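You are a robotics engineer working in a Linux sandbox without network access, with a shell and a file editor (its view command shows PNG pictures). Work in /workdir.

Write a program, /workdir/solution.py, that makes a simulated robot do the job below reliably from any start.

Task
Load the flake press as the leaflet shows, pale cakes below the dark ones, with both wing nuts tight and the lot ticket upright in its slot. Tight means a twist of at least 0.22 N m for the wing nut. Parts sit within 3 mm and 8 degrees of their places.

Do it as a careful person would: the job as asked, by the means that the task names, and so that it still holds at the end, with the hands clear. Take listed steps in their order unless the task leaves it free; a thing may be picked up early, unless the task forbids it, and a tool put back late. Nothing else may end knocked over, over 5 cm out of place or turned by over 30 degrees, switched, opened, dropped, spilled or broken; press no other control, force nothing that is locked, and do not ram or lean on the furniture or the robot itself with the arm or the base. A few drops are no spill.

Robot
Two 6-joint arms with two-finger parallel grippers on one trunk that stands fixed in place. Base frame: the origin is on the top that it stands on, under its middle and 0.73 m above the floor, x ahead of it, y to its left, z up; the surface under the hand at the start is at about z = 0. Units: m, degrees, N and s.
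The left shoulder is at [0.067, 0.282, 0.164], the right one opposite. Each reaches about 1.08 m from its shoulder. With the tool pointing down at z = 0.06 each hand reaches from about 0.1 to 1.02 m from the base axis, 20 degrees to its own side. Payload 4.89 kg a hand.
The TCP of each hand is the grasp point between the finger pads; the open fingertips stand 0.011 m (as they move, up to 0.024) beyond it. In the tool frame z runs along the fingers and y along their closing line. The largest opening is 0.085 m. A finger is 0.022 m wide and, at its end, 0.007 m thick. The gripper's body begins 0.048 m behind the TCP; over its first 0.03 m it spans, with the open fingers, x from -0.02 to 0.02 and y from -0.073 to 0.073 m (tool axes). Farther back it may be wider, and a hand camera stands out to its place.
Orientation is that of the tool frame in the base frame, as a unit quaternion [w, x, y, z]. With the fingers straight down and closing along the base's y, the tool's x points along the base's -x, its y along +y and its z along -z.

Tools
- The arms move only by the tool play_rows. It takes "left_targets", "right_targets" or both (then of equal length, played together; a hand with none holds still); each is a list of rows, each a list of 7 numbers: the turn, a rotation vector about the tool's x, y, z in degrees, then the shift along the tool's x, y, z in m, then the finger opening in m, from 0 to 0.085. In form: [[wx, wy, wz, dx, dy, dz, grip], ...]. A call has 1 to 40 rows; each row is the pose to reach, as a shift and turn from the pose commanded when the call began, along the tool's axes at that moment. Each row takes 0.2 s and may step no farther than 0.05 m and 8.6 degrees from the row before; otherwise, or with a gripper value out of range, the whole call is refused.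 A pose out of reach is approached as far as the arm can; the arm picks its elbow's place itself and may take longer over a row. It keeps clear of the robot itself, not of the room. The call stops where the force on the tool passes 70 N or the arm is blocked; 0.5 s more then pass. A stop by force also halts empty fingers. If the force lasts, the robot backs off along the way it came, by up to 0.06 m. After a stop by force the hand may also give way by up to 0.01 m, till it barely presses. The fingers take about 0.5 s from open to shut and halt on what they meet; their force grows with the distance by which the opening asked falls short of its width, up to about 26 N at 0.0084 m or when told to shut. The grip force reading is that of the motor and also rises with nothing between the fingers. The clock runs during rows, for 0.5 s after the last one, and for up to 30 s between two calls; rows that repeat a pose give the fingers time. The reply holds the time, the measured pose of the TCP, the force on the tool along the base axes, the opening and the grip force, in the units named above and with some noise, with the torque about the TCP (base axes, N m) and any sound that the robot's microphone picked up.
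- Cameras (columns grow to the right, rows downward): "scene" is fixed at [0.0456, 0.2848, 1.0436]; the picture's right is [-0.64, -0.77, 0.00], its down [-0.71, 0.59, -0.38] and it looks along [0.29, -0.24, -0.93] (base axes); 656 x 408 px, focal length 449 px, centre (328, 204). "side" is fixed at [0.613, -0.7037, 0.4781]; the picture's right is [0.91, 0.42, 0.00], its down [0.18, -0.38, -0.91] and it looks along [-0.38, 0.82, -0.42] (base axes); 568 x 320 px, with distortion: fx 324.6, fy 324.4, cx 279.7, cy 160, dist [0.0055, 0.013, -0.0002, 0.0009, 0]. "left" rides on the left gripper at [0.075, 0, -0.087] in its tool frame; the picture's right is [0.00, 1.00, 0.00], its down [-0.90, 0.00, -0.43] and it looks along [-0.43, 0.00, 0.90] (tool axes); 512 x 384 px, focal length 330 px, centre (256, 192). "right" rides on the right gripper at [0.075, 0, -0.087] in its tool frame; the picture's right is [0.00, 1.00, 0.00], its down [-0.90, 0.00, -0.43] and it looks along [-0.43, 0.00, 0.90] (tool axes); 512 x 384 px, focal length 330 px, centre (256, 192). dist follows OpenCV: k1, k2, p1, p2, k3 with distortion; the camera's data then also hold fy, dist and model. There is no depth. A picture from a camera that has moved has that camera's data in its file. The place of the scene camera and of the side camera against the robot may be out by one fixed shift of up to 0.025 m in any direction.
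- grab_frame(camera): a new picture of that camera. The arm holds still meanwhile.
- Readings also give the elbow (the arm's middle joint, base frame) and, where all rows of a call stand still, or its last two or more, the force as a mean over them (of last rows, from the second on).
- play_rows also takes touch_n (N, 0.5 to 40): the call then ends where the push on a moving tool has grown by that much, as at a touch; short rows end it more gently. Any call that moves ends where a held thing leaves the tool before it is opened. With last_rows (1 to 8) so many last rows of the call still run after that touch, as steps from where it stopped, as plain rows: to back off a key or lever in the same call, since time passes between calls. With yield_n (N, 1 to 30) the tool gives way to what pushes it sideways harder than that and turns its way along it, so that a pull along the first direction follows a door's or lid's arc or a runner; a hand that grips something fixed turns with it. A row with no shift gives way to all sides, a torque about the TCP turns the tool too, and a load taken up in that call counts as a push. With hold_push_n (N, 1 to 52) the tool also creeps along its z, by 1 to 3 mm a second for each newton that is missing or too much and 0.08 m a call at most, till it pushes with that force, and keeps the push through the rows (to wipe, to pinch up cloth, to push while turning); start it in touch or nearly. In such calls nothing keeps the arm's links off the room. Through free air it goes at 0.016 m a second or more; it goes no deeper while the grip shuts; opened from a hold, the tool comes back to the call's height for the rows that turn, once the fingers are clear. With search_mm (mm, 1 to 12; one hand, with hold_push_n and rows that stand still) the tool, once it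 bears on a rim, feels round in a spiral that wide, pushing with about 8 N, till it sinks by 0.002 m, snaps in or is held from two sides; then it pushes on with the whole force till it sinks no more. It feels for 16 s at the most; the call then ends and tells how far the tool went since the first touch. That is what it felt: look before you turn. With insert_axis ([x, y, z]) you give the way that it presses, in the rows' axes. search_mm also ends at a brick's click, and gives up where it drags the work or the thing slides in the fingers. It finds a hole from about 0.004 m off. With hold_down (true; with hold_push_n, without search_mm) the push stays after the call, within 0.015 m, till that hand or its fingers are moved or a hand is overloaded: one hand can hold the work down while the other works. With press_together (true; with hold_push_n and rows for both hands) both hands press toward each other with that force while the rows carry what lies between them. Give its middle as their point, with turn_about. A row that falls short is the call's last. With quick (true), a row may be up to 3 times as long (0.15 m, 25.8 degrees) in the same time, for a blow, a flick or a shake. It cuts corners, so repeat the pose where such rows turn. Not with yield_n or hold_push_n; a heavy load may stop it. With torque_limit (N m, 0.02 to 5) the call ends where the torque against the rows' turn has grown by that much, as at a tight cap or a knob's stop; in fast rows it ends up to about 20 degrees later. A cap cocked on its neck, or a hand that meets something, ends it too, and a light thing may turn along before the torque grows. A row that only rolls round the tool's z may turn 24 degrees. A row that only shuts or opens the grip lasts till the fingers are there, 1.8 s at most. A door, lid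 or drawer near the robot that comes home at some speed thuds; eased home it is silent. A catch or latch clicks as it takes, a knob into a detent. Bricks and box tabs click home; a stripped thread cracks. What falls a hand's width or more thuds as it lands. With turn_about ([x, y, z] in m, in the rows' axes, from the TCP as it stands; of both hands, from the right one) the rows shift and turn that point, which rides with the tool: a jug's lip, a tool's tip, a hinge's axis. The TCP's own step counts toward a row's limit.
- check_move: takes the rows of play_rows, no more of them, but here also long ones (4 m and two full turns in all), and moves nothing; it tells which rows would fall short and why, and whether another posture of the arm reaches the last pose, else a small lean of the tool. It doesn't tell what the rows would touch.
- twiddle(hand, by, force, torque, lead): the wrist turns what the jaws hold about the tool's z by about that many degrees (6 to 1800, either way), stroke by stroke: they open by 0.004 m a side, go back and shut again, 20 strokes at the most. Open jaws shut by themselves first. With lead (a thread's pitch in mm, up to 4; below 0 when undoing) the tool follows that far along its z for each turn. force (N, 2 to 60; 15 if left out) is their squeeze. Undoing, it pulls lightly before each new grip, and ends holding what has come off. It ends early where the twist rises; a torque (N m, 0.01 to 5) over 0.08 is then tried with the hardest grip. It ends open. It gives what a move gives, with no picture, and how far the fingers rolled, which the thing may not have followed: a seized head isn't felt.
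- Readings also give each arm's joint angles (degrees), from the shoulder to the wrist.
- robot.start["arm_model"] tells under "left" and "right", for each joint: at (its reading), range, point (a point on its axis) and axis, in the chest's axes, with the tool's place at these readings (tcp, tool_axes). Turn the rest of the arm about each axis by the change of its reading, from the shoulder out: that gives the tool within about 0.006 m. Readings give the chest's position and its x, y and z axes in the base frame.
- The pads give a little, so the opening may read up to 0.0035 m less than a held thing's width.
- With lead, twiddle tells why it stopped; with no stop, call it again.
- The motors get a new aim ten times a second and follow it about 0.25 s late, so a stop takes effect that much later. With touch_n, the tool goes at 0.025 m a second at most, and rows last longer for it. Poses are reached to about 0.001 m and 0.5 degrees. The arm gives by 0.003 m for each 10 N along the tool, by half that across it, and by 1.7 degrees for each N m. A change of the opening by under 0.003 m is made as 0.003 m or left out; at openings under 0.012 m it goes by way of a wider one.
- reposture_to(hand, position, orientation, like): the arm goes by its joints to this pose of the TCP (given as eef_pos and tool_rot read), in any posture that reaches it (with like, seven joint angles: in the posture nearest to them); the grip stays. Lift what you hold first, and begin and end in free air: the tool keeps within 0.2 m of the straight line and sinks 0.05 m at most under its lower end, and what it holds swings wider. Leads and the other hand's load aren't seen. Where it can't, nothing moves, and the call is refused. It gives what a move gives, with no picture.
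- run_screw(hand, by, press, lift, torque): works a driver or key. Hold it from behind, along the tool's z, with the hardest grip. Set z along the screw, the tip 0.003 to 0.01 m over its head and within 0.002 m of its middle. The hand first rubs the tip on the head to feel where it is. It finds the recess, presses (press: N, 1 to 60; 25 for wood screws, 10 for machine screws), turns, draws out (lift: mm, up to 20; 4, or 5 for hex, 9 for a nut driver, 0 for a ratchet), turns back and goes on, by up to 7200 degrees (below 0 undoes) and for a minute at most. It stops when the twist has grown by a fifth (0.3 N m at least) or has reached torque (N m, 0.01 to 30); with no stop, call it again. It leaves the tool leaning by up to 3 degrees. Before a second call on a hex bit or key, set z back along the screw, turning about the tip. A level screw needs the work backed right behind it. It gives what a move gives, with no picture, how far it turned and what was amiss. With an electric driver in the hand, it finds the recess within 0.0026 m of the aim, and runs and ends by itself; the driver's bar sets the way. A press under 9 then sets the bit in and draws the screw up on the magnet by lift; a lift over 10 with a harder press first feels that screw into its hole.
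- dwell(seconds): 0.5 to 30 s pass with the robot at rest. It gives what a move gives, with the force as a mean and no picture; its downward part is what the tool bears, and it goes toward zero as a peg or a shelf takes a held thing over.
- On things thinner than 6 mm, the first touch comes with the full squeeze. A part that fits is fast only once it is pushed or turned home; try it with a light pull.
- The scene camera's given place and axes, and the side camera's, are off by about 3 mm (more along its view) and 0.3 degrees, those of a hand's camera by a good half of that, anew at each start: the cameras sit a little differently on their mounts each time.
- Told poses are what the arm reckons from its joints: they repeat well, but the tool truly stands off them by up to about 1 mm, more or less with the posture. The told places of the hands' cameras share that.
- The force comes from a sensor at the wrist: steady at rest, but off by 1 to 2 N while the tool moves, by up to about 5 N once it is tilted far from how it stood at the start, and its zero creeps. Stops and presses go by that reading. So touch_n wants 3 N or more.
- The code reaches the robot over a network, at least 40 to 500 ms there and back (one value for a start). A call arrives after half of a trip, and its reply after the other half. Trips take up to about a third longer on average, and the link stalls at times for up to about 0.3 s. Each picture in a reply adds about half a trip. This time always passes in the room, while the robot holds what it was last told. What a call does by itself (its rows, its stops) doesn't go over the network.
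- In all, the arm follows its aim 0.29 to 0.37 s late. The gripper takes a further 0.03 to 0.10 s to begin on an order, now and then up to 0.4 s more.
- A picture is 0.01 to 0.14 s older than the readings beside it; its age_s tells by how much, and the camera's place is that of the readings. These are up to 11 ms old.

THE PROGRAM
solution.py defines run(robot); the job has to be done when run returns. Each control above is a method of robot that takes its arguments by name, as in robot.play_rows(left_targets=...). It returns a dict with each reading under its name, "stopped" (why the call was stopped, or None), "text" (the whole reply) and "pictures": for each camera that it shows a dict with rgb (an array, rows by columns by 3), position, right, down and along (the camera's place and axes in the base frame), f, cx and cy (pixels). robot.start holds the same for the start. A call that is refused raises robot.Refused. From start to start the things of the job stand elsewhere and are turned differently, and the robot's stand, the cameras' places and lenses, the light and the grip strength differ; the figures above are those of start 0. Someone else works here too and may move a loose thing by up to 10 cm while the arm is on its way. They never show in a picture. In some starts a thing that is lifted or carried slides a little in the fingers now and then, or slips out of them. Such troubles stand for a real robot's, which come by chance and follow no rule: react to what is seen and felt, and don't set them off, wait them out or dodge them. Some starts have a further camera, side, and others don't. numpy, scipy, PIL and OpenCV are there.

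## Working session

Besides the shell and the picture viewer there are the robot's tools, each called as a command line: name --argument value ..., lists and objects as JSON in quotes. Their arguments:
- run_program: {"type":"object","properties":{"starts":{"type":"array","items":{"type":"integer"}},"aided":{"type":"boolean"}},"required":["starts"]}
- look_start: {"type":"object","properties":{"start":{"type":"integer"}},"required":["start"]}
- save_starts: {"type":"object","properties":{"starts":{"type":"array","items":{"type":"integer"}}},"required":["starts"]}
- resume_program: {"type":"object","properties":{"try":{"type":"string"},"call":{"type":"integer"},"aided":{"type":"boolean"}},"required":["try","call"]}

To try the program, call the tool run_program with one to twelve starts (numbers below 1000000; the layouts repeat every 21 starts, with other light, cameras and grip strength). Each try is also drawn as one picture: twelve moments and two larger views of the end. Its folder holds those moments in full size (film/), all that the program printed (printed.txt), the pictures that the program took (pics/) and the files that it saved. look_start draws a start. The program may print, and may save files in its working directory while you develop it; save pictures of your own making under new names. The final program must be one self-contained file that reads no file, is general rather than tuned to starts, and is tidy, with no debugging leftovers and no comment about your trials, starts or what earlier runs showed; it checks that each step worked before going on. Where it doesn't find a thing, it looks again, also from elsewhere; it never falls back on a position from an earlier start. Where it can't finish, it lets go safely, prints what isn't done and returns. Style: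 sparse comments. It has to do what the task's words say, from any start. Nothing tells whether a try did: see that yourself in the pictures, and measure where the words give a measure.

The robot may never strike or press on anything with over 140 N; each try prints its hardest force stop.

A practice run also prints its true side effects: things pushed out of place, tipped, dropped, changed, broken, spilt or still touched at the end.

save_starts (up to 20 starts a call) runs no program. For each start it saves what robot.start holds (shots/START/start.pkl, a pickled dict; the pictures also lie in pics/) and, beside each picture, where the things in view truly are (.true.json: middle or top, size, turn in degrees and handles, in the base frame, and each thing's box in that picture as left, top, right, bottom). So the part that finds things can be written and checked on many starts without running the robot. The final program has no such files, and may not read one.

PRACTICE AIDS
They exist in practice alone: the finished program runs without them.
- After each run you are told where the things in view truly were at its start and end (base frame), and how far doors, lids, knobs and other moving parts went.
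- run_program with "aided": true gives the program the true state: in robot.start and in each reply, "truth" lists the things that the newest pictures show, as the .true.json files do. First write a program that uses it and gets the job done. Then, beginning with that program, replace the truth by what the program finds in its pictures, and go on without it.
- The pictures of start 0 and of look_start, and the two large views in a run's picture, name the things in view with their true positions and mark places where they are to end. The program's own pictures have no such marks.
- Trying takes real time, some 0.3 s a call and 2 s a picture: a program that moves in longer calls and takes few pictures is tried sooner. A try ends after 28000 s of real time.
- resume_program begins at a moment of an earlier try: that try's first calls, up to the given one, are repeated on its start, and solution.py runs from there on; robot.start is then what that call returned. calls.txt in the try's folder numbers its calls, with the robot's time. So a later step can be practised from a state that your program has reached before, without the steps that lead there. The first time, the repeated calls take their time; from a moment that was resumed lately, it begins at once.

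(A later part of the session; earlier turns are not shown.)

```bash
cd /workdir/dev; cat e_job.py
```

```text
# ---------------------------------------------------------------- the job

ENDS = {kind: (0,) if kind in ('yoke bar', 'lot ticket') else (-1, 1) for kind in STACK + ('lot ticket',)}
OVERHEAD = turn(Z, 90) @ turn(X, 180) @ inv(CAMERA)
LOOKOUTS = ((0.40, 0.34), (0.40, 0.10), (0.31, 0.16), (0.31, 0.42))
VIEWPOINTS = ((0, 25), (-80, -5), (0, -5), (80, -5), (-45, 55), (45, 55), (0, 55), (-45, 25), (-90, 55), (0, 40), (-45, 40))
NEAR = (6, 6, 0.01, 0.01, 0.01, 8)
PITCH = 0.00125
THREAD, RUN_DOWN = 2230, 1980  # degrees from a stud's top to the nut's seat, and how many of them run free
SNUG, TIGHT = 0.15, 0.36
MOST_SETBACKS, MOST_MOVES = 12, 60  # without progress
UNMEASURABLE = ValueError, IndexError, ArithmeticError, cv2.error  # from a picture that shows too little


class Job:
    def __init__(self, robot):
        self.hands = [Hand(robot, side) for side in ('left', 'right')]
        self.troubles = Setback, robot.Refused, *UNMEASURABLE
        self.active, self.located_by, self.just_located = self.hands[0], None, False
        self.leaflet = self.press = self.bare = None
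        self.boards, self.loose, self.stands, self.doubted, self.failures = [], [], [], [], []
        self.seated = {}
        self.nut_holds = {}
        self.tight = False

    # what is where

    @property
    def assembly(self):
        return [Part(kind, self.press.T @ T) for (kind, _), T in self.seated.items()]

    def besides(self, part=None):
        return [other for other in (self.press, *self.assembly, *self.loose) if other is not part]

    def open_ends(self, kind):
        return [end for end in ENDS[kind] if (kind, end) not in self.seated]

    def obstacles(self, skip=None):
        groups = [(np.zeros((1, 3)), 0)] + [(points, MM) for points in self.stands]
        groups += [(part.skin, 2 * MM) for part in self.loose if part is not skip]
        if self.press:
            groups += [(part.skin, 0.3 * MM) for part in (self.press, *self.assembly)]
        if self.leaflet is not None:
            low, high = (np.linspace(*edge, 60) for edge in self.leaflet[:4].reshape(2, 2, 3))
            groups.append((np.linspace(low, high, 40).reshape(-1, 3), 0.01))
        return Obstacles(groups, self.boards)

    def travel(self, hand, goal, then=()):
        arrived = hand.go(goal, self.obstacles(), then)
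        self.check_hold(hand)
        if not arrived:
            raise Setback('the hand did not get to where it was going')

    def take_over(self, hand):
        if self.active is not hand:
            self.travel(self.active, self.active.home)
        self.active = hand

    def survey(self, wide):
        views = []
        for hand in sorted(self.hands, key=lambda hand: hand is not self.active):
            self.take_over(hand)
            views += [hand.look() for x, y in LOOKOUTS[:4 if wide else 2]
                      if hand.go(shift(x, y * hand.sign, 0.48) @ OVERHEAD, self.obstacles())]
        if self.leaflet is None:
            self.leaflet = find_leaflet(views)
        for view in views:
            view.blind |= cloth(view) | view.cover([self.leaflet] * (self.leaflet is not None), 4)
        if len(self.boards) < 2:
            self.boards = find_boards(views)
        self.spot_press(views)
        self.check_seats(self.locate_press(self.active))
        wanted = {kind: len(self.open_ends(kind)) - sum(bool(h.load) and h.load.kind == kind for h in self.hands) for kind in ENDS}
        found = find_parts(views, [kind for kind in ENDS if wanted[kind]], [self.press, *self.assembly], self.obstacles().floor)
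        found.sort(key=lambda part: sum(other.kind == part.kind and apart(other.T, part.T) < 0.015 for other in self.doubted))
        self.loose = [part for kind in ENDS for part in [p for p in found if p.kind == kind][:wanted[kind]]]
        self.stands = self.stands or [points for points in map(stand_under, self.loose) if len(points)]
        for view in views:
            hidden = view.cover([solid for part in self.loose for solid in part.solids], 4)
            view.maps['bare'] = np.max([view.tint('mat'), view.tint('wood'), hidden], axis=0)
        self.bare = (chart(views, 'bare', 0.005) > 0.1) & within(shift(0.33, 0), (0.2, 0.56))
        log('survey', [(p.kind, p.T, p.score) for p in self.loose])

    def spot_press(self, views):
        if self.press and match(self.press, views, self.assembly) > 0.4:
            return
        T = find_press(views)
        if T is None:
            raise Setback('the press is not in sight')
        if self.press and T[:3, 0] @ self.press.T[:3, 0] < 0:
            T = T @ turn(Z, 180)
        self.press, self.located_by = fit(Part('press', T), views, FLAT, (6, 4, 3, 2)), None

    def locate_press(self, hand):
        """Measure the press from three sides with this hand's camera, which also tells how that camera sits."""
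        self.located_by = None
        above = (*self.press.T[:2, 3], 0.23 if hand.load else 0.19)
        views = [hand.look() for yaw in (-100, 0, 100) if hand.go(pointing(above, yaw - 30 * hand.sign), self.obstacles())]
        others = self.besides(self.press)
        sides = [fit(self.press.at(self.press.T @ turn(Z, yaw)), views, FLAT, (12, 8, 6, 4, 3), others) for yaw in (0, 180)]
        press = sides[0] if self.seated else max(sides, key=lambda side: slot_darkness(side, views, others))
        press = fit(press, views, FLAT, (4, 3, 3, 2, 2, 1.5), others, calibrate=None if hand.calibrated else hand)
        log('press', hand.side, len(views), press.T, press.score, untwist(hand.mount) * (1000, 1000, 1000, 57, 57, 57))
        if len(views) < 2 or press.score < 0.4:
            raise Setback('the press is not where it was seen')
        self.press, self.located_by, self.just_located, hand.calibrated = press, hand, True, True
        return views

    def shows_seated(self, views, kind, end):
        part = Part(kind, self.press.T @ seat(kind, end))
        others = [other for other in self.besides() if apart(other.T, part.T) > MM]
        seen = fit(part, views, (3, 3, 1, 3, 3, 5) if len(views) == 1 else (4, 4, 4, 8, 8, 8), (8, 5, 3, 2, 2), others)
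        log('  seated?', kind, end, (seen.T - part.T)[:3, 3] * 1000, turned(seen.T, part.T), seen.score)
        return seen.score > 0.25 and apart(seen.T, part.T) < 0.003 and angle(seen.T[:3, 2], Z) < 8

    def check_seats(self, views):
        """A part that left the fingers over the press may have fallen into place."""
        kind = self.next_step()
        if kind in ENDS and kind != 'wing nut':
            for end in self.open_ends(kind):
                if self.shows_seated(views, kind, end):
                    self.seated[kind, end] = seat(kind, end)

    def press_in_place(self, view):
        others = self.besides(self.press)
        seen = fit(self.press, [view], (0.7, 0.7, 0.01, 0.01, 0.01, 0.4), (3, 2), others)
        log('  press check', edge_share(seen, view, others, least=50))
        trusted, self.just_located = self.just_located, False
        return trusted or edge_share(seen, view, others, least=50) > 0.25

    def inspect(self, hand, part):
        """Measure a loose part from close by."""
        self.doubted.append(part)
        views, others, obstacles = [], self.besides(part), self.obstacles()
        for yaw, pitch in VIEWPOINTS:
            R = pointing((0, 0, 0), yaw * hand.sign, pitch)
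            T = pose(part.T[:3, 3] - carry(R @ CAMERA, (0, -0.012, 0.26 if part.kind == 'yoke bar' else 0.2))) @ R
            eye = (T @ CAMERA)[:3, 3]
            if len(views) < 3 and all(angle(eye - part.T[:3, 3], v.T[:3, 3] - part.T[:3, 3]) > 25 for v in views):
                if all(hand.room(T, obstacles, gap) > 0.005 for gap in (0, 0.04, OPEN)) and hand.go(T, obstacles):
                    views.append(hand.look())
        if len(views) < 2:
            raise Setback(f'the {part.kind} cannot be seen from close by')
        seen = scrutinise(part, views, others, obstacles.floor)
        log('  inspect', len(views), seen.T, seen.score)
        if seen.score < 0.4:
            raise Setback(f'the {part.kind} is not where it was seen')
        self.doubted.pop()
        part.T, part.measured = (print_on_top(seen, views, others) if part.kind == 'lot ticket' else seen).T, True
        if part.kind == 'lot ticket': log('  top', part.T[:3, 2])  # dev

    # taking a part

    def grasp_for(self, hand, part, kind):
        """A grasp that leads to the part's seat, if its turn has come, or else to a better place on the bench."""
        obstacles = self.obstacles(part)
        failed = [T for place, T in self.failures if apart(place, part.T) < 0.006]
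        if len(failed) % 3 == 2:
            return None  # it is time to shift it some other way
        options = grasps(hand, part, obstacles, failed)
        ends = self.open_ends(kind) if part.kind == kind else []
        direct = best_grasp(part, options, lambda load, grasp, bound: fitting(
            hand, load, grasp.width, self.press.T, ends, obstacles, bound))
        if direct or not options:
            return direct
        ground = Ground(self.bare, obstacles)
        spots = ground.spots(hand, part)
        return best_grasp(part, options, lambda load, grasp, bound: next(stagings(
            hand, load, grasp.width, grasp.T[2, :3], spots, ground, bound), None))

    def choose(self, kind):
        """The hand and the part to go for: one of this kind, or else one that lies in its way."""
        wanted = [part for part in self.loose if part.foot > 0.015 and touches(part, self.press)]
        wanted = wanted or sorted((part for part in self.loose if part.kind == kind), key=lambda part: -norm(part.T[:2, 3]))
        if not wanted:
            raise Setback(f'no {kind} is in sight')
        gaps = {part: wanted[0].distance(part.skin) for part in self.loose if part not in wanted}
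        for part in wanted + [part for part in sorted(gaps, key=gaps.get) if gaps[part] < 0.035]:
            for hand in self.hands_for(part):
                if not part.measured or self.grasp_for(hand, part, kind):
                    return hand, part
        return None, wanted[0]

    def hands_for(self, part):
        return sorted(self.hands, key=lambda hand: -hand.sign * part.T[1, 3])

    def drag(self, part):
        self.failures.append((part.T, np.eye(4)))
        ground = Ground(self.bare, self.obstacles(part))
        ways = ((hand, *way) for hand in self.hands_for(part) for way in drags(hand, part, ground))
        hand, start, end = next(ways, (None,) * 3)
        if not hand or part.slotted:
            raise Setback(f'no hand can take the {part.kind}')
        log('  drag', hand.side, start, end)
        self.take_over(hand)
        hand.set_grip(0)
        self.travel(hand, shift(z=0.03) @ start, [start, end])
        if hand.move(shift(z=-0.006) @ start, 0.003, touch_n=3):
            raise Setback(f'the {part.kind} has been moved')
        hand.move(shift(z=-0.002) @ hand.aim)
        hand.move(end @ inv(start) @ hand.aim, 0.005, touch_n=12)
        log('  dragged', hand.T, hand.force)
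        part.T, part.measured = end @ inv(start) @ part.T, False
        hand.move(shift(z=0.04) @ hand.aim)

    def fetch(self, kind):
        hand, part = self.choose(kind)
        if not hand:
            return self.drag(part)
        self.take_over(hand)
        if self.located_by is not hand:
            self.locate_press(hand)
        self.inspect(hand, part)
        grasp = self.grasp_for(hand, part, kind)
        if not grasp:
            return
        self.failures.append((part.T, grasp.T))
        log('  grasp', grasp.cost, grasp.T, grasp.width)
        hand.set_grip(grasp.opening)
        self.travel(hand, grasp.T @ shift(z=-0.045), [grasp.T])
        view, others = hand.look(), self.besides(part)
        seen = fit(part, [view], NEAR, (12, 8, 5, 3, 2, 2), others)
        log('  pre-grasp', (seen.T - part.T)[:3, 3] * 1000, turned(seen.T, part.T), seen.score)
        if in_sight(part, part.shape.skin, view, others).mean() > 0.05 and (seen.score < 0.3 or apart(seen.T, part.T) > 0.003):
            raise Setback(f'the {part.kind} has been moved')
        hand.move(grasp.T, 0.004, touch_n=5)
        if apart(hand.T, grasp.T) > 0.0025:
            raise Setback(f'the fingers met something on their way to the {part.kind}')
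        if part.kind == 'wing nut' and not part.upright:  # its wing tips are barely off the ground
            hand.move(grasp.T @ shift(z=0.009), MM, touch_n=3)
            log('  ground', (inv(grasp.T) @ hand.T)[:3, 3] * 1000, hand.force)
            hand.move(hand.T @ shift(z=fingertip(grasp.opening) - fingertip(grasp.width) + MM))
        hand.close_on(grasp.width)
        log('  gripped', hand.gap, hand.reply[hand.side + '_grip_force'], (hand.T - grasp.T)[:3, 3] * 1000)
        if not -0.0035 < hand.gap - grasp.width < 0.003 or hand.gap < 0.002:
            raise Setback(f'the fingers missed the {part.kind}')
        held = inv(grasp.T) @ part.T
        held[[0, 2], 3] = (inv(hand.T) @ part.T)[[0, 2], 3]
        hand.load, hand.width, hand.taken_at = Part(part.kind, held, True), hand.gap, part.T
        self.loose.remove(part)
        lifted = pose(0.03 * (part.T[:3, 2] if part.slotted else Z)) @ hand.aim
        hand.move(lifted if hand.posture(lifted)[0] >= 0 else hand.aim @ shift(z=-0.035))
        self.check_hold(hand)
        self.failures.pop()

    def check_hold(self, hand):
        if hand.lost_load:
            raise Setback(f'the {hand.load.kind} has slipped out of the fingers')

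    def measure_hold(self, hand, view):
        """See whether the part has slid along the fingers or turned between them; True if it hasn't."""
        thought = hand.load.at(hand.T @ hand.load.T)
        if thought.kind == 'lot ticket' and hand.width < 0.01:
            return True  # it shows only its edge
        pads = hand.T @ shift(z=fingertip(hand.width) - 0.005)
        across = 0.001 if thought.kind in ON_STUD else 1  # one picture doesn't tell a small part's distance
        guesses = [thought.at(pads @ shift(z=slide * MM) @ turn(Y, tilt) @ inv(pads) @ thought.T)
                   for slide in (0, 2.5, 5, 8) for tilt in (0, -5, 5, -10, 10)]
        guesses.append(fit(thought, [view], (8 * across, 0.3, 8, 0.3, 12, 0.3), (30, 20, 12, 8, 5), frame=pads))
        guesses = [fit(guess, [view], (across, 0.7, 1, 0.3, 2, 0.3), (3, 3, 2), frame=pads) for guess in guesses]
        merits = np.array([edge_share(guess, view) + guess.score for guess in guesses])
        held = inv(hand.T) @ guesses[0 if merits[0] > merits.max() - 0.08 else merits.argmax()].T
        held[1, 3] = hand.load.T[1, 3]
        before, after = view.project(thought.skin), view.project(thought.at(hand.T @ held).skin)
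        strayed = np.percentile(norm(after - before, axis=1)[view.sees(before, True)], 90)
        log('  hold', untwist(held @ inv(hand.load.T))[3:] * 57.3, (held - hand.load.T)[:3, 3] * 1000, (merits[0], merits.max()), strayed)
        if strayed >= 5:
            hand.load.T = held
        elif thought.kind == 'yoke bar':
            hand.load.T[0, 3] = held[0, 3]
        return strayed < 5

    # putting it in

    def deliver(self, hand, kind):
        self.check_hold(hand)
        if self.located_by is not hand:
            self.locate_press(hand)
        load, obstacles = hand.load, self.obstacles()
        plan = load.kind == kind and fitting(hand, load, hand.width, self.press.T, self.open_ends(kind), obstacles)
        if not plan:
            return self.set_down(hand)
        T = plan.goal @ inv(load.T)
        self.travel(hand, shift(z=hover_height(plan.goal, kind)) @ T, [T])
        view = hand.look()
        if not self.press_in_place(view):
            self.located_by = None
        if self.measure_hold(hand, view) and self.located_by:
            self.insert(hand, plan)

    def place_for(self, hand):
        """Where to set the load down: so that it stands, or else so that the next grasp can stand it up."""
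        load, ground = hand.load, Ground(self.bare, self.obstacles())
        was_up = (hand.taken_at @ inv(load.T))[2, :3]
        spots = ground.spots(hand, load.at(hand.T @ load.T))
        tried = []
        for plan in itertools.islice(stagings(hand, load, hand.width, was_up, spots, ground), 30):
            follow_up = plan if plan.cost < AS_IT_LAY else self.grasp_for(hand, Part(load.kind, plan.goal), load.kind)
            if follow_up and follow_up.cost < AS_IT_LAY:
                return plan
            tried.append(plan)
        return tried[0] if tried else Plan(0, hand.taken_at, None)

    def set_down(self, hand):
        load, plan = hand.load, self.place_for(hand)
        T = plan.goal @ inv(load.T)
        log('  staging', plan.cost, plan.goal, T)
        self.travel(hand, shift(z=0.03) @ T, [T])
        if not self.measure_hold(hand, hand.look()):
            return
        self.lower(hand, T, 5)
        log('  down', (hand.T - T)[:3, 3] * 1000)
        if hand.T[2, 3] > T[2, 3] + 0.008:
            raise Setback(f'something lies where the {load.kind} was to be set down')
        part = right_way_up(Part(load.kind, plan.goal))
        hand.release(0.012)
        self.loose.append(part)
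        hand.move(hand.aim @ shift(z=-0.045))

    def lower(self, hand, T, push, beyond=0.003):
        """Bring the load down to its first touch, the last bit slowly; how far above this tool pose it stopped."""
        if hand.move(shift(z=0.003) @ T, 0.004, touch_n=push):
            hand.move(shift(z=-beyond) @ T, MM, touch_n=3)
        self.check_hold(hand)
        return hand.T[2, 3] - T[2, 3]

    def insert(self, hand, plan):
        kind = hand.load.kind
        goal = shift(z=RUN_DOWN / 360 * PITCH * (kind == 'wing nut')) @ plan.goal
        T = goal @ inv(hand.load.T)
        rim = (STUD_TOP if kind in STACK[4:] else SLOT_TOP if kind == 'lot ticket' else GUIDE_TOP) * MM - Part(kind, goal).foot
        home = np.clip(rim - 0.003, 0.0015, 0.012)  # a part that has slid in the fingers lands early
        beyond = 0.003 * (kind not in LOWEST_TIPS)
        hand.move(shift(z=hand.aim[2, 3] - T[2, 3]) @ T)
        above = self.lower(hand, T, 5 if kind in ('wing nut', 'lot ticket') else 8, beyond)
        log('  lowered', above * 1000, rim * 1000, hand.force, (hand.T - T)[:2, 3] * 1000)
        for _ in range(1 if kind == 'wing nut' else 2):
            if above < min(home, 0.003):
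                break
            if above > rim - 0.003 or kind in STACK[4:] and above > home:  # a stud's thread ends in a step
                hand.play([hand.aim] * 2, hold_push_n=8, search_mm=4)
                log('  search', [l for l in hand.reply['text'].split('\n') if 'first touch' in l])
            T[:2, 3] = hand.T[:2, 3]
            above = self.lower(hand, T, 12, beyond)
            log('  again', above * 1000, hand.force)
        if above >= home and kind != 'wing nut':
            raise Setback(f'the {kind} does not go home')
        if kind == 'wing nut':
            self.run_down(hand, plan.end)
        hand.release(0.008)
        if kind == 'lot ticket':
            self.tap_home(hand)
        stance = right_way_up(Part(kind, inv(self.press.T) @ plan.goal)).T
        stance[:3, 3] = seat(kind, plan.end)[:3, 3]
        hand.move(shift(z=0.185 - hand.aim[2, 3]) @ hand.aim, 0.02)
        if kind != 'wing nut':
            views = self.locate_press(hand) if kind == 'lot ticket' else [hand.look()]
            if not self.shows_seated(views, kind, plan.end):
                raise Setback(f'the {kind} does not show in its place')
        self.seated[kind, plan.end] = stance

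    def tap_home(self, hand):
        """The ticket falls the last bit and can wedge askew in its slot; the shut fingertips free it."""
        along, inward, _ = self.press.T[:3, :3].T
        hand.move(shift(z=0.02) @ hand.aim)
        hand.set_grip(0)
        tips = carry(hand.aim, hand_corners(0)[:2])[..., 2].min()
        low = pose((TICKET_TOP * MM - tips) * Z - 0.003 * inward) @ hand.aim
        for slant in (0, 1, -1):
            hand.move(pose(0.012 * (Z + slant * along)) @ low)
            hand.move(low, 0.002, touch_n=3)
            log('  tapped', slant, (hand.T - low)[:3, 3] * 1000, hand.force)
            if hand.T[2, 3] < low[2, 3] + MM:
                break

    # the wing nuts

    def run_down(self, hand, end):
        """Start the nut on its thread and turn it down to just above its spring."""
        home = self.press.T @ seat('wing nut', end)
        axis = shift(*(inv(hand.T) @ home)[:2, 3])
        start = hand.roll_left
        for _ in range(2):
            angles = np.arange(8, max(9, min(153, hand.roll_left - 8)), 8)
            hand.play([hand.aim @ axis @ turn(Z, a) @ inv(axis) for a in angles], hold_push_n=5, torque_limit=0.3)
        self.check_hold(hand)
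        on_thread, done = hand.aim, start - hand.roll_left
        hand.move(shift(z=0.007) @ on_thread, MM, touch_n=4)
        log('  thread', done, on_thread[2, 3], hand.T[2, 3])
        if hand.T[2, 3] > on_thread[2, 3] + 0.003:
            raise Setback('the wing nut did not take the thread')
        hand.move(on_thread)
        hand.release(0.032)
        height = (THREAD - done) / 360 * PITCH + 0.017
        hand.move(pointing(home[:3, 3] + height * Z, heading(hand.aim[:3, 1]) - 90))
        while done < RUN_DOWN - 5:
            hand.take_new_hold(180)
            stroke = min(180, RUN_DOWN - done, hand.roll_left)
            done += stroke
            if not hand.roll(stroke, stroke / 360 * PITCH, torque_limit=0.2):
                break
        log('  run down', done, hand.T, hand.torque)
        hand.set_grip(0.05)
        self.nut_holds[end] = inv(self.press.T) @ hand.aim

    def tighten(self, hand, end, target, most):
        """Turn a nut on until it takes this twist: whether it did, and how far the hand turned for it."""
        T = self.press.T @ self.nut_holds[end] @ turn(Z, -15)
        if hand.posture(T)[1] < -20 or hand.posture(T)[0] < 0:
            T = T @ turn(Z, -180)
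        hand.set_grip(0.05)
        self.travel(hand, shift(z=0.04) @ T, [T])
        if not self.press_in_place(hand.look()):
            self.located_by = None
            raise Setback('the press has moved')
        hand.move(T, 0.004, touch_n=5)
        if apart(hand.T, T) > 0.003:
            raise Setback('the fingers met something on their way to the wing nut')
        hand.set_grip(0.05)
        zero = hand.torque[2]
        hand.set_grip(0)
        if hand.gap < 0.014:
            raise Setback('the fingers missed the wing nut')
        peak = travel = 0
        twists = []  # dev
        while peak < target and travel < most:
            if hand.roll_left < 12:
                hand.take_new_hold(190)
            step = 4 if travel < 32 or peak > SNUG else 10
            hand.roll(step, step / 360 * PITCH, pace=5)
            peak, travel = max(peak, hand.torque[2] - zero), travel + step
            twists.append(round(hand.torque[2] - zero, 2))  # dev
        log('  tighten', end, travel, twists, hand.gap)
        hand.set_grip(0.05)
        self.nut_holds[end] = inv(self.press.T) @ hand.aim
        hand.move(shift(z=0.04) @ hand.aim)
        return peak >= target, travel

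    def tighten_both(self):
        """Snug one nut, then take turns until one is found still tight after the other was tightened."""
        hand = self.active
        if self.located_by is not hand:
            self.locate_press(hand)
        first, last = self.nut_holds
        self.tighten(hand, last, SNUG, 200)
        other_tight = False
        for end in (first, last) * 3:
            tight, travel = self.tighten(hand, end, TIGHT, 500)
            if tight and other_tight and travel <= 40:
                self.tight, self.located_by = True, None
                return
            other_tight = tight
        raise Setback('a wing nut does not come tight')

    # the whole

    def next_step(self):
        kind = next((kind for kind in ENDS if self.open_ends(kind)), None)
        return 'tightening' if kind in ('lot ticket', None) and not self.tight else kind

    def advance(self, step):
        holder = next((hand for hand in self.hands if hand.load), None)
        log('==', step, holder and holder.load.kind)
        if holder:
            self.take_over(holder)
            self.deliver(holder, step)
        elif step == 'tightening':
            self.tighten_both()
        else:
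            self.fetch(step)

    def get_clear(self):
        hand = self.active
        if hand.lost_load:
            hand.load = None
        if not hand.load and hand.aim[2, 3] < 0.17:
            hand.set_grip(max(hand.grip, hand.gap + 0.008))
            hand.move(hand.aim @ shift(z=-0.04))
        hand.move(shift(z=max(0.01, 0.19 - hand.aim[2, 3])) @ hand.aim, 0.02)

    def attempt(self, action, *arguments):
        try:
            action(*arguments)
        except self.troubles as trouble:
            print(f'Setback: {trouble}.')
            if not isinstance(trouble, Setback): log('!! ERROR', traceback.format_exc())  # dev
            with contextlib.suppress(*self.troubles):
                self.get_clear()
            return False
        return True

    def work(self):
        for hand in self.hands:
            hand.move(hand.home)
        setbacks, moves, surveyed, best = 0, 0, False, 0
        while (step := self.next_step()) and setbacks < MOST_SETBACKS and moves < MOST_MOVES:
            if surveyed:
                surveyed = self.attempt(self.advance, step)
            else:
                surveyed = self.attempt(self.survey, setbacks > 1)
            setbacks, moves = setbacks + (not surveyed), moves + 1
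            if len(self.seated) + self.tight > best:
                setbacks, moves, best = 0, 0, len(self.seated) + self.tight

    def withdraw(self):
        for hand in self.hands:
            for _ in range(3):
                if hand.load:
                    self.attempt(self.set_down, hand)
        self.attempt(self.travel, self.active, self.active.home)

    def undone(self):
        missing = [f'{len(self.open_ends(kind))} x {kind} not in place' for kind in ENDS if self.open_ends(kind)]
        return missing + ['wing nuts not tight'] * (not self.tight)


def run(robot):
    job = Job(robot)
    job.work()
    job.withdraw()
    print('Not done: ' + ', '.join(job.undone()) if job.undone() else 'The press is loaded.')
```

```bash
cd /workdir/dev; cat d_plan.py; cat mk.py; cat z_debug.py
```

```text
# ---------------------------------------------------------------- planning

STACK = ('pale cake', 'parting plate', 'dark cake', 'follower block', 'yoke bar', 'die spring', 'wing nut')
ON_STUD = ('die spring', 'wing nut')
DEPTHS = {  # how far below a part's middle the fingertips go, best first, in mm
    'pale cake': (5, 3, 1, -1, -3), 'dark cake': (6, 4, 2, 0, -2), 'parting plate': (5, 3.5, 2, 1.4),
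    'follower block': (7, 3, -1, -4, -7), 'yoke bar': (4, 2.5, 1), 'die spring': (7, 4, 0, -4),
    'wing nut': (9, 8, 7, 6, 5, 4), 'lot ticket': (-15, -17.5, -19, -20.5),
}
LOWEST_TIPS = {'pale cake': 25, 'lot ticket': GUIDE_TOP + 1.5}  # any lower, and the fingers would come down on the guides
AS_IT_LAY = 200  # the cost of setting a part down without standing it up
Grasp = namedtuple('Grasp', 'cost T width opening')
Plan = namedtuple('Plan', 'cost goal end')


class Obstacles:
    def __init__(self, groups, boards):
        self.points = np.vstack([points for points, _ in groups])
        self.margins = np.concatenate([np.full(len(points), margin) for points, margin in groups])
        self.boards = boards

    def floor(self, points):
        over = [(np.abs(carry(inv(T), points)[:, :2]) < BOARD_HALF + 0.003).all(1) for T in self.boards]
        return BOARD_TOP * MM * np.any([np.zeros(len(points)), *over], axis=0)


def seat(kind, end):
    """Where a part belongs, in the press's frame."""
    height = SHAPES[kind].size[2] / 2 + BED_TOP * MM
    if kind == 'lot ticket':
        return shift(0, SLOT_Y * MM, height)
    x = 0 if kind == 'yoke bar' else STUD_X if kind in ON_STUD else POCKET_X
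    return shift(end * x * MM, 0, height + sum(SHAPES[k].size[2] for k in STACK[:STACK.index(kind)]))


def stances(kind):
    """The turns of a part that leave it standing as it should."""
    step = 15 if kind in ON_STUD else 180 if kind in ('yoke bar', 'lot ticket') else 90
    flips = (0,) if kind in ('wing nut', 'lot ticket') else (0, 180)
    return [turn(Z, yaw) @ turn(X, flip) for flip in flips for yaw in range(0, 360, step)]


def closing_lines(part):
    x, y, z = part.T[:3, :3].T
    if part.kind in ON_STUD and not part.upright:
        lines = [unit(np.cross(z, Z))] + [z] * (part.kind == 'die spring')
    elif part.kind == 'die spring':
        lines = [np.cos(a) * x + np.sin(a) * y for a in np.radians(np.arange(0, 180, 15))]
    else:
        lines = [y] if part.slotted else [x, y, z]
    return [s * c for c in lines for s in (1, -1) if abs(c[2]) < 0.5]


def grasps(hand, part, obstacles, failed):
    """All the ways in which this hand can take the part where it lies, best first; those like a failed one come late."""
    found = []
    corners = carry(part.T, part.shape.corners)
    for closing in closing_lines(part):
        width = np.ptp(corners @ closing)
        if width > 0.07:
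            continue
        up = part.T[:3, 2] if part.upright else unit(Z - closing * closing[2])
        centre, depths = part.T[:3, 3], np.array(DEPTHS[part.kind]) * MM
        if part.kind == 'wing nut' and width > 0.03:  # by its wing tips
            centre = carry(part.T, 0.0058 * Z) - 0.015 * abs(part.T[2, 0]) * Z
        if not part.upright:
            deepest = min(((centre - corners) @ up).max() - 0.9 * MM, 0.009)
            depths = deepest - (np.array([0, 0.5]) if deepest < 0.004 else np.arange(5)) * MM
        pointed = part.kind in ON_STUD or part.kind == 'lot ticket' and width > 0.01
        square = pose(centre, np.column_stack([np.cross(closing, -up), closing, -up]))
        if part.kind == 'yoke bar':
            square = square @ shift(x=0.018)  # brings one of its holes under the camera
        for pitch in (0, 5, -5, 12, -12, 20, -20, 27, -27, 34, -34, 41, -41, 48, -48):
            aimed = square @ turn(Y, pitch)
            lean = angle(aimed[:3, 2], -Z)
            if lean > 52 or abs(pitch) > 20 and part.kind == 'yoke bar':
                continue
            from_behind = part.kind == 'wing nut' and angle(aimed[:3, 2], part.T[:3, 2]) < 45
            aside = pointed * (0.01 if from_behind else 0.008) * min(1, abs(pitch) / 30)  # the pads' lower corners grip
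            for (i, depth), spare in itertools.product(enumerate(depths), (0.016, 0.008)):
                bite = (depth - (0.011 - aside) * abs(np.sin(np.radians(pitch)))) / np.cos(np.radians(pitch))
                T = aimed @ shift(x=aside * np.sign(pitch), z=bite - fingertip(width))
                if hand.posture(T)[0] < 0:
                    break
                if hand.room(T, obstacles, width) < 0:
                    continue
                room = min(hand.room(T @ shift(z=-back), obstacles, width + spare) for back in (0.045, 0.025, 0.01, 0))
                if room > 0:
                    cost = 0.3 * lean + abs(pitch) + 4 * i + 6 * (spare < 0.01) + 4 * max(0, 2 - room / MM)
                    cost += 60 * sum(turned(T, other) < 20 for other in failed)
                    found.append(Grasp(cost + 0.01 * abs(hand.posture(T)[1]), T, width, width + spare))
                    break
    return sorted(found, key=lambda grasp: grasp.cost)


def fitting(hand, load, width, press, ends, obstacles, bound=np.inf):
    """The best way to bring a part, held like this, to its seat."""
    best = None
    kind = load.kind
    if kind == 'wing nut' and width > 0.03:
        return None
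    limit = 3 if kind == 'wing nut' else 6 if kind in STACK[:3] else 21
    for end, stance in itertools.product(ends, stances(kind)):
        goal = press @ seat(kind, end) @ stance
        tips = carry(goal @ inv(load.T), hand_corners(width)[:2])[..., 2].min()
        goal = shift(z=max(0, LOWEST_TIPS.get(kind, 0) * MM - tips)) @ goal
        T = goal @ inv(load.T)
        lean = angle(T[:3, 2], -Z)
        if lean > limit or kind not in ON_STUD and abs(T[:3, 1] @ press[:3, 1]) < 0.9:
            continue
        roll = hand.posture(T)[1]
        cost = lean + (0.05 * abs(roll - 150) if kind == 'wing nut' else 0.02 * abs(roll)) + 0.5 * max(0, abs(roll) - 160)
        if cost < bound:
            room = min(hand.room(shift(z=up) @ T, obstacles, width + spare_in_press(kind))
                       for up in (0, 0.015, 0.03, hover_height(goal, kind)))
            cost += 4 * max(0, 3 - room / MM)
            if room > 0 and cost < bound:
                best, bound = Plan(cost, goal, end), cost
    return best


def spare_in_press(kind):
    return 0 if kind == 'lot ticket' else 0.008


def hover_height(goal, kind):
    return STUD_TOP * MM + 0.018 - Part(kind, goal).foot


class Ground:
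    """The bare stretches of the mat and of the boards."""

    def __init__(self, bare, obstacles):
        bare = bare.astype(np.uint8)
        self.clutter = cv2.morphologyEx(1 - bare, cv2.MORPH_OPEN, np.ones((13, 13), np.uint8))
        for T in obstacles.boards:
            bare[within(T, BOARD_HALF + 0.004) & ~within(T, BOARD_HALF - 0.004)] = 0
        bare[self.cells(obstacles.points)] = 0
        self.clear = cv2.distanceTransform(bare, cv2.DIST_L2, 5) * CELL
        self.obstacles = obstacles

    @staticmethod
    def cells(points):
        return tuple(((points[:, :2] - CHART[0, 0]) / CELL).round().astype(int).clip(0, np.array(CHART.shape[:2]) - 1).T)

    def brushes(self, T, gap):
        """Whether the hand would lie low over something of unknown height, such as a cloth."""
        corners = carry(T, hand_corners(gap)).reshape(-1, 3)
        return self.clutter[self.cells(corners[corners[:, 2] < 0.055])].any()

    def spots(self, hand, part):
        """Roomy places near the part, where this hand can reach straight down."""
        places = CHART[::3, ::3].reshape(-1, 2)
        clear = self.clear[::3, ::3].ravel()
        worth = np.minimum(clear, 0.06 + 0.03 * (part.kind == 'yoke bar')) - 0.1 * norm(places - part.T[:2, 3], axis=1)
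        spots = []
        for i in np.argsort(-worth):
            if clear[i] < np.sort(part.shape.size)[1] / 2 + 0.012 or any(norm(places[i] - p[:2]) < 0.04 for p in spots):
                continue
            spot = np.append(places[i], self.obstacles.floor(np.append(places[i], 0)[None]))
            if part.upright and not part.held and norm(places[i] - part.T[:2, 3]) < 0.03:
                continue
            if all(hand.room(pointing(spot + 0.026 * Z, yaw), self.obstacles, 0.06) > 0.003 for yaw in (-90, -45, 0, 45, 90)):
                spots.append(spot)
                if len(spots) == 8:
                    break
        return spots


def stagings(hand, load, width, was_up, spots, ground, bound=np.inf):
    """Ways to set a held part down, best first: upright, or so that it tips upright, or else as it lay."""
    tips_back = {'wing nut': 44, 'die spring': 12}.get(load.kind, 0)
    x, _, z = load.T[:3, :3].T
    others = {'wing nut': [], 'lot ticket': [(100, x, 0), (100, -x, 0)]}.get(load.kind, [(0, -z, tips_back)])
    ways = []
    for price, up, slack in [(0, z, tips_back), *others, (AS_IT_LAY, was_up, 0)]:
        ideal = wrap(180 - np.degrees(np.arctan2(up[0], up[2])))
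        for pitch in {np.clip(ideal, -limit, limit) for limit in (50, 56, 62, 68)}:
            if abs(up[1]) < 0.3 and abs(ideal - pitch) <= slack:
                cost = price + abs(ideal - pitch) + 0.2 * abs(pitch)
                ways += [(cost + rank + 0.01 * abs(yaw) + 30 * brushing, spot, yaw, pitch, brushing)
                         for rank, spot in enumerate(spots) for yaw in range(-180, 180, 30) for brushing in (False, True)]
    for cost, spot, yaw, pitch, brushing in sorted(ways, key=lambda way: way[0]):
        if cost >= bound:
            break
        R = pose(R=(pointing((0, 0, 0), yaw, pitch) @ load.T)[:3, :3])
        part = load.at(pose(spot - load.at(R).foot * Z) @ R)
        drop = max(0, spot[2] + 1.2 * MM - carry(part.T @ inv(load.T), hand_corners(width)[:2])[..., 2].min())
        T = shift(z=drop) @ part.T @ inv(load.T)
        if drop >= 0.005 or brushing != any(ground.brushes(A, width) for A in (T, T @ shift(z=-0.045))):
            continue
        if abs(hand.posture(T)[1]) < 160 and ground.clear[ground.cells(part.skin)].min() > 0.008 and all(
                hand.room(A, ground.obstacles, width + 0.012) > 0 for A in (T, T @ shift(z=-0.045), shift(z=0.03) @ T)):
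            yield Plan(cost, T @ load.T, None)


def drags(hand, part, ground):
    """Ways to draw a part to more room with the shut fingertips on its top, best first: (from, to)."""
    obstacles, skin = ground.obstacles, part.skin
    top = np.append(part.T[:2, 3], skin[norm(skin[:, :2] - part.T[:2, 3], axis=1) < 0.012, 2].max())

    def worth(step):
        reach = np.mean([hand.posture(pointing(top * (1, 1, 0) + step + 0.026 * Z, yaw))[0] > 0 for yaw in (-90, 0, 90)])
        return min(ground.clear[ground.cells(skin + step)].min(), 0.035) + 0.03 * reach - 0.1 * norm(step)

    def leeway(step):
        in_board = (skin[:, 2] < obstacles.floor(skin + step) - 2 * MM).mean()
        return np.array([min(part.distance(obstacles.points - step), 0.004), -0.02 * in_board])

    steps = [length * turn(Z, way)[:3, 0] for length in (0.02, 0.04, 0.06, 0.08) for way in range(0, 360, 15)]
    for step in sorted(steps, key=worth, reverse=True):
        if all((leeway(t * step) > leeway(0 * step) - MM).all() for t in np.linspace(0.1, 1, 7)):
            for pitch, yaw in itertools.product((0, 12, -12, 24, -24), range(-90, 271, 30)):
                T = pointing(top, yaw, pitch) @ shift(x=0.009 * np.sign(pitch), z=-fingertip(0))
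                if all(hand.room(pose(p) @ T, obstacles, 0) > 0.002 for p in (0 * step, step / 2, step, 0.03 * Z, step + 0.03 * Z)):
                    yield T, pose(step) @ T
                    break


def best_grasp(part, options, finish):
    """Of these grasps, the one that goes best with what is to follow, with the cost of both."""
    best, bound = None, np.inf
    for grasp in options:
        plan = grasp.cost < bound and finish(part.at(inv(grasp.T) @ part.T), grasp, bound - grasp.cost)
        if plan:
            bound = grasp.cost + plan.cost
            best = grasp._replace(cost=bound)
    return best
"""mk.py 'FAULTS dict' 'where tuple' seed [run call]: debug build with injected drops and a preset state"""
import sys, os, pickle, numpy as np
os.system('/workdir/dev/build.sh')
s = '\nFAULTS, WHERE, SEED = %s, %s, %s\n' % tuple(sys.argv[1:4]) + open('/workdir/dev/z_faults.py').read()
if len(sys.argv) > 4:
    l = [l for l in pickle.load(open(f'/workdir/runs/{sys.argv[4]}/looks.pkl', 'rb')) if l['call'] >= int(sys.argv[5])][0]
    s += f'''

_init2 = Job.__init__


def _preset(self, robot):
    _init2(self, robot)
    self.press = Part('press', np.array({l['press'].tolist()}))
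    self.seated = {{k: np.array(T) for k, T in { {k: T.tolist() for k, T in l['seated'].items()} }.items()}}
    self.stands = [np.array(p) for p in {[p.round(4).tolist() for p in l['stands']]}]
    self.nut_holds = {{end: seat(kind, end) @ shift(z=0.019) @ DOWN for kind, end in self.seated if kind == 'wing nut'}}
    self.tight = {len(l['seated']) == 13}


Job.__init__ = _preset
'''
open('/workdir/solution.py', 'a').write(s)


import pickle, traceback


def _fmt(a):
    if isinstance(a, np.ndarray) and a.shape == (4, 4):
        return '<%s yaw %.1f tilt %.1f>' % (_fmt(a[:3, 3] * 1000), heading(a[:3, 0]), angle(a[:3, 2], Z))
    if isinstance(a, np.ndarray):
        return str(a.round(1).tolist())
    if isinstance(a, (list, tuple)):
        return '(' + ' '.join(map(_fmt, a)) + ')'
    return '%.4g' % a if isinstance(a, float) else str(a)


_calls = []


def log(*a):
    _print('[%d]' % len(_calls), *map(_fmt, a), flush=True, file=_log)


_print, _log = print, open('log.txt', 'w')


def print(*a):
    log('!!', *a)
    _print('[%d]' % len(_calls), *a)


class _Recorder:
    def __init__(self, robot):
        self._robot, self.Refused, self.start = robot, robot.Refused, robot.start

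    def __getattr__(self, name):
        def call(**kw):
            try:
                r = getattr(self._robot, name)(**kw)
            except self.Refused as e:
                _calls.append((name, kw, str(e)))
                raise
            slim = dict(r)
            slim['pictures'] = {k: dict(p, rgb=cv2.imencode('.png', p['rgb'])[1]) for k, p in r.get('pictures', {}).items()}
            _calls.append((name, kw, slim))
            if r.get('stopped') and 'as much as was asked' not in r['stopped'] or 'out of reach' in r['text'] and name != 'check_move':
                log('  STOP', r.get('stopped') or r['text'][:200])
            for line in r['text'].split('\n'):
                if 'sound' in line or 'heard' in line:
                    log('  SOUND', line)
            return r
        return call


_run = run


def run(robot):
    try:
        _run(_Recorder(robot))
    except Exception:
        print(traceback.format_exc())
    pickle.dump([(n, kw, r if isinstance(r, str) else dict(r, pictures=None)) for n, kw, r in _calls], open('calls.pkl', 'wb'))
    pickle.dump(_looks, open('looks.pkl', 'wb'))


_looks, _jobs = [], []
_look, _init = Hand.look, Job.__init__


def _new_init(self, robot):
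    _init(self, robot)
    _jobs.append(self)


def _new_look(self):
    import sys
    view, job = _look(self), _jobs[0]
    f = sys._getframe(1)
    while f.f_code.co_name.startswith('<'):
        f = f.f_back
    part = f.f_locals.get('part')
    _looks.append(dict(call=len(_calls), tag=f.f_code.co_name, side=self.side, T=self.T, gap=self.gap, mount=self.mount.copy(), cast=self.cast,
                       load=self.load and (self.load.kind, self.load.T.copy()), press=job.press and job.press.T, seated=dict(job.seated),
                       part=(part.kind, part.T) if isinstance(part, Part) else None,
                       stands=job.stands, boards=job.boards, leaflet=job.leaflet, bare=job.bare,
                       loose=[(p.kind, p.T) for p in job.loose], pic=_calls[-1][2]['pictures'][self.side]))
    truth = _calls[-1][2].get('truth')
    if truth and self.load:
        p = (self.T @ self.load.T)[:3, 3]
        t = min((t for t in truth if 'centre' in t), key=lambda t: norm(t['centre'] - p))
        log('  TRUE hold', t['name'], self.T[:3, :3].T @ (t['centre'] - p) * 1000, 'tilt', t.get('tilt'))
    return view


Hand.look, Job.__init__ = _new_look, _new_init
```

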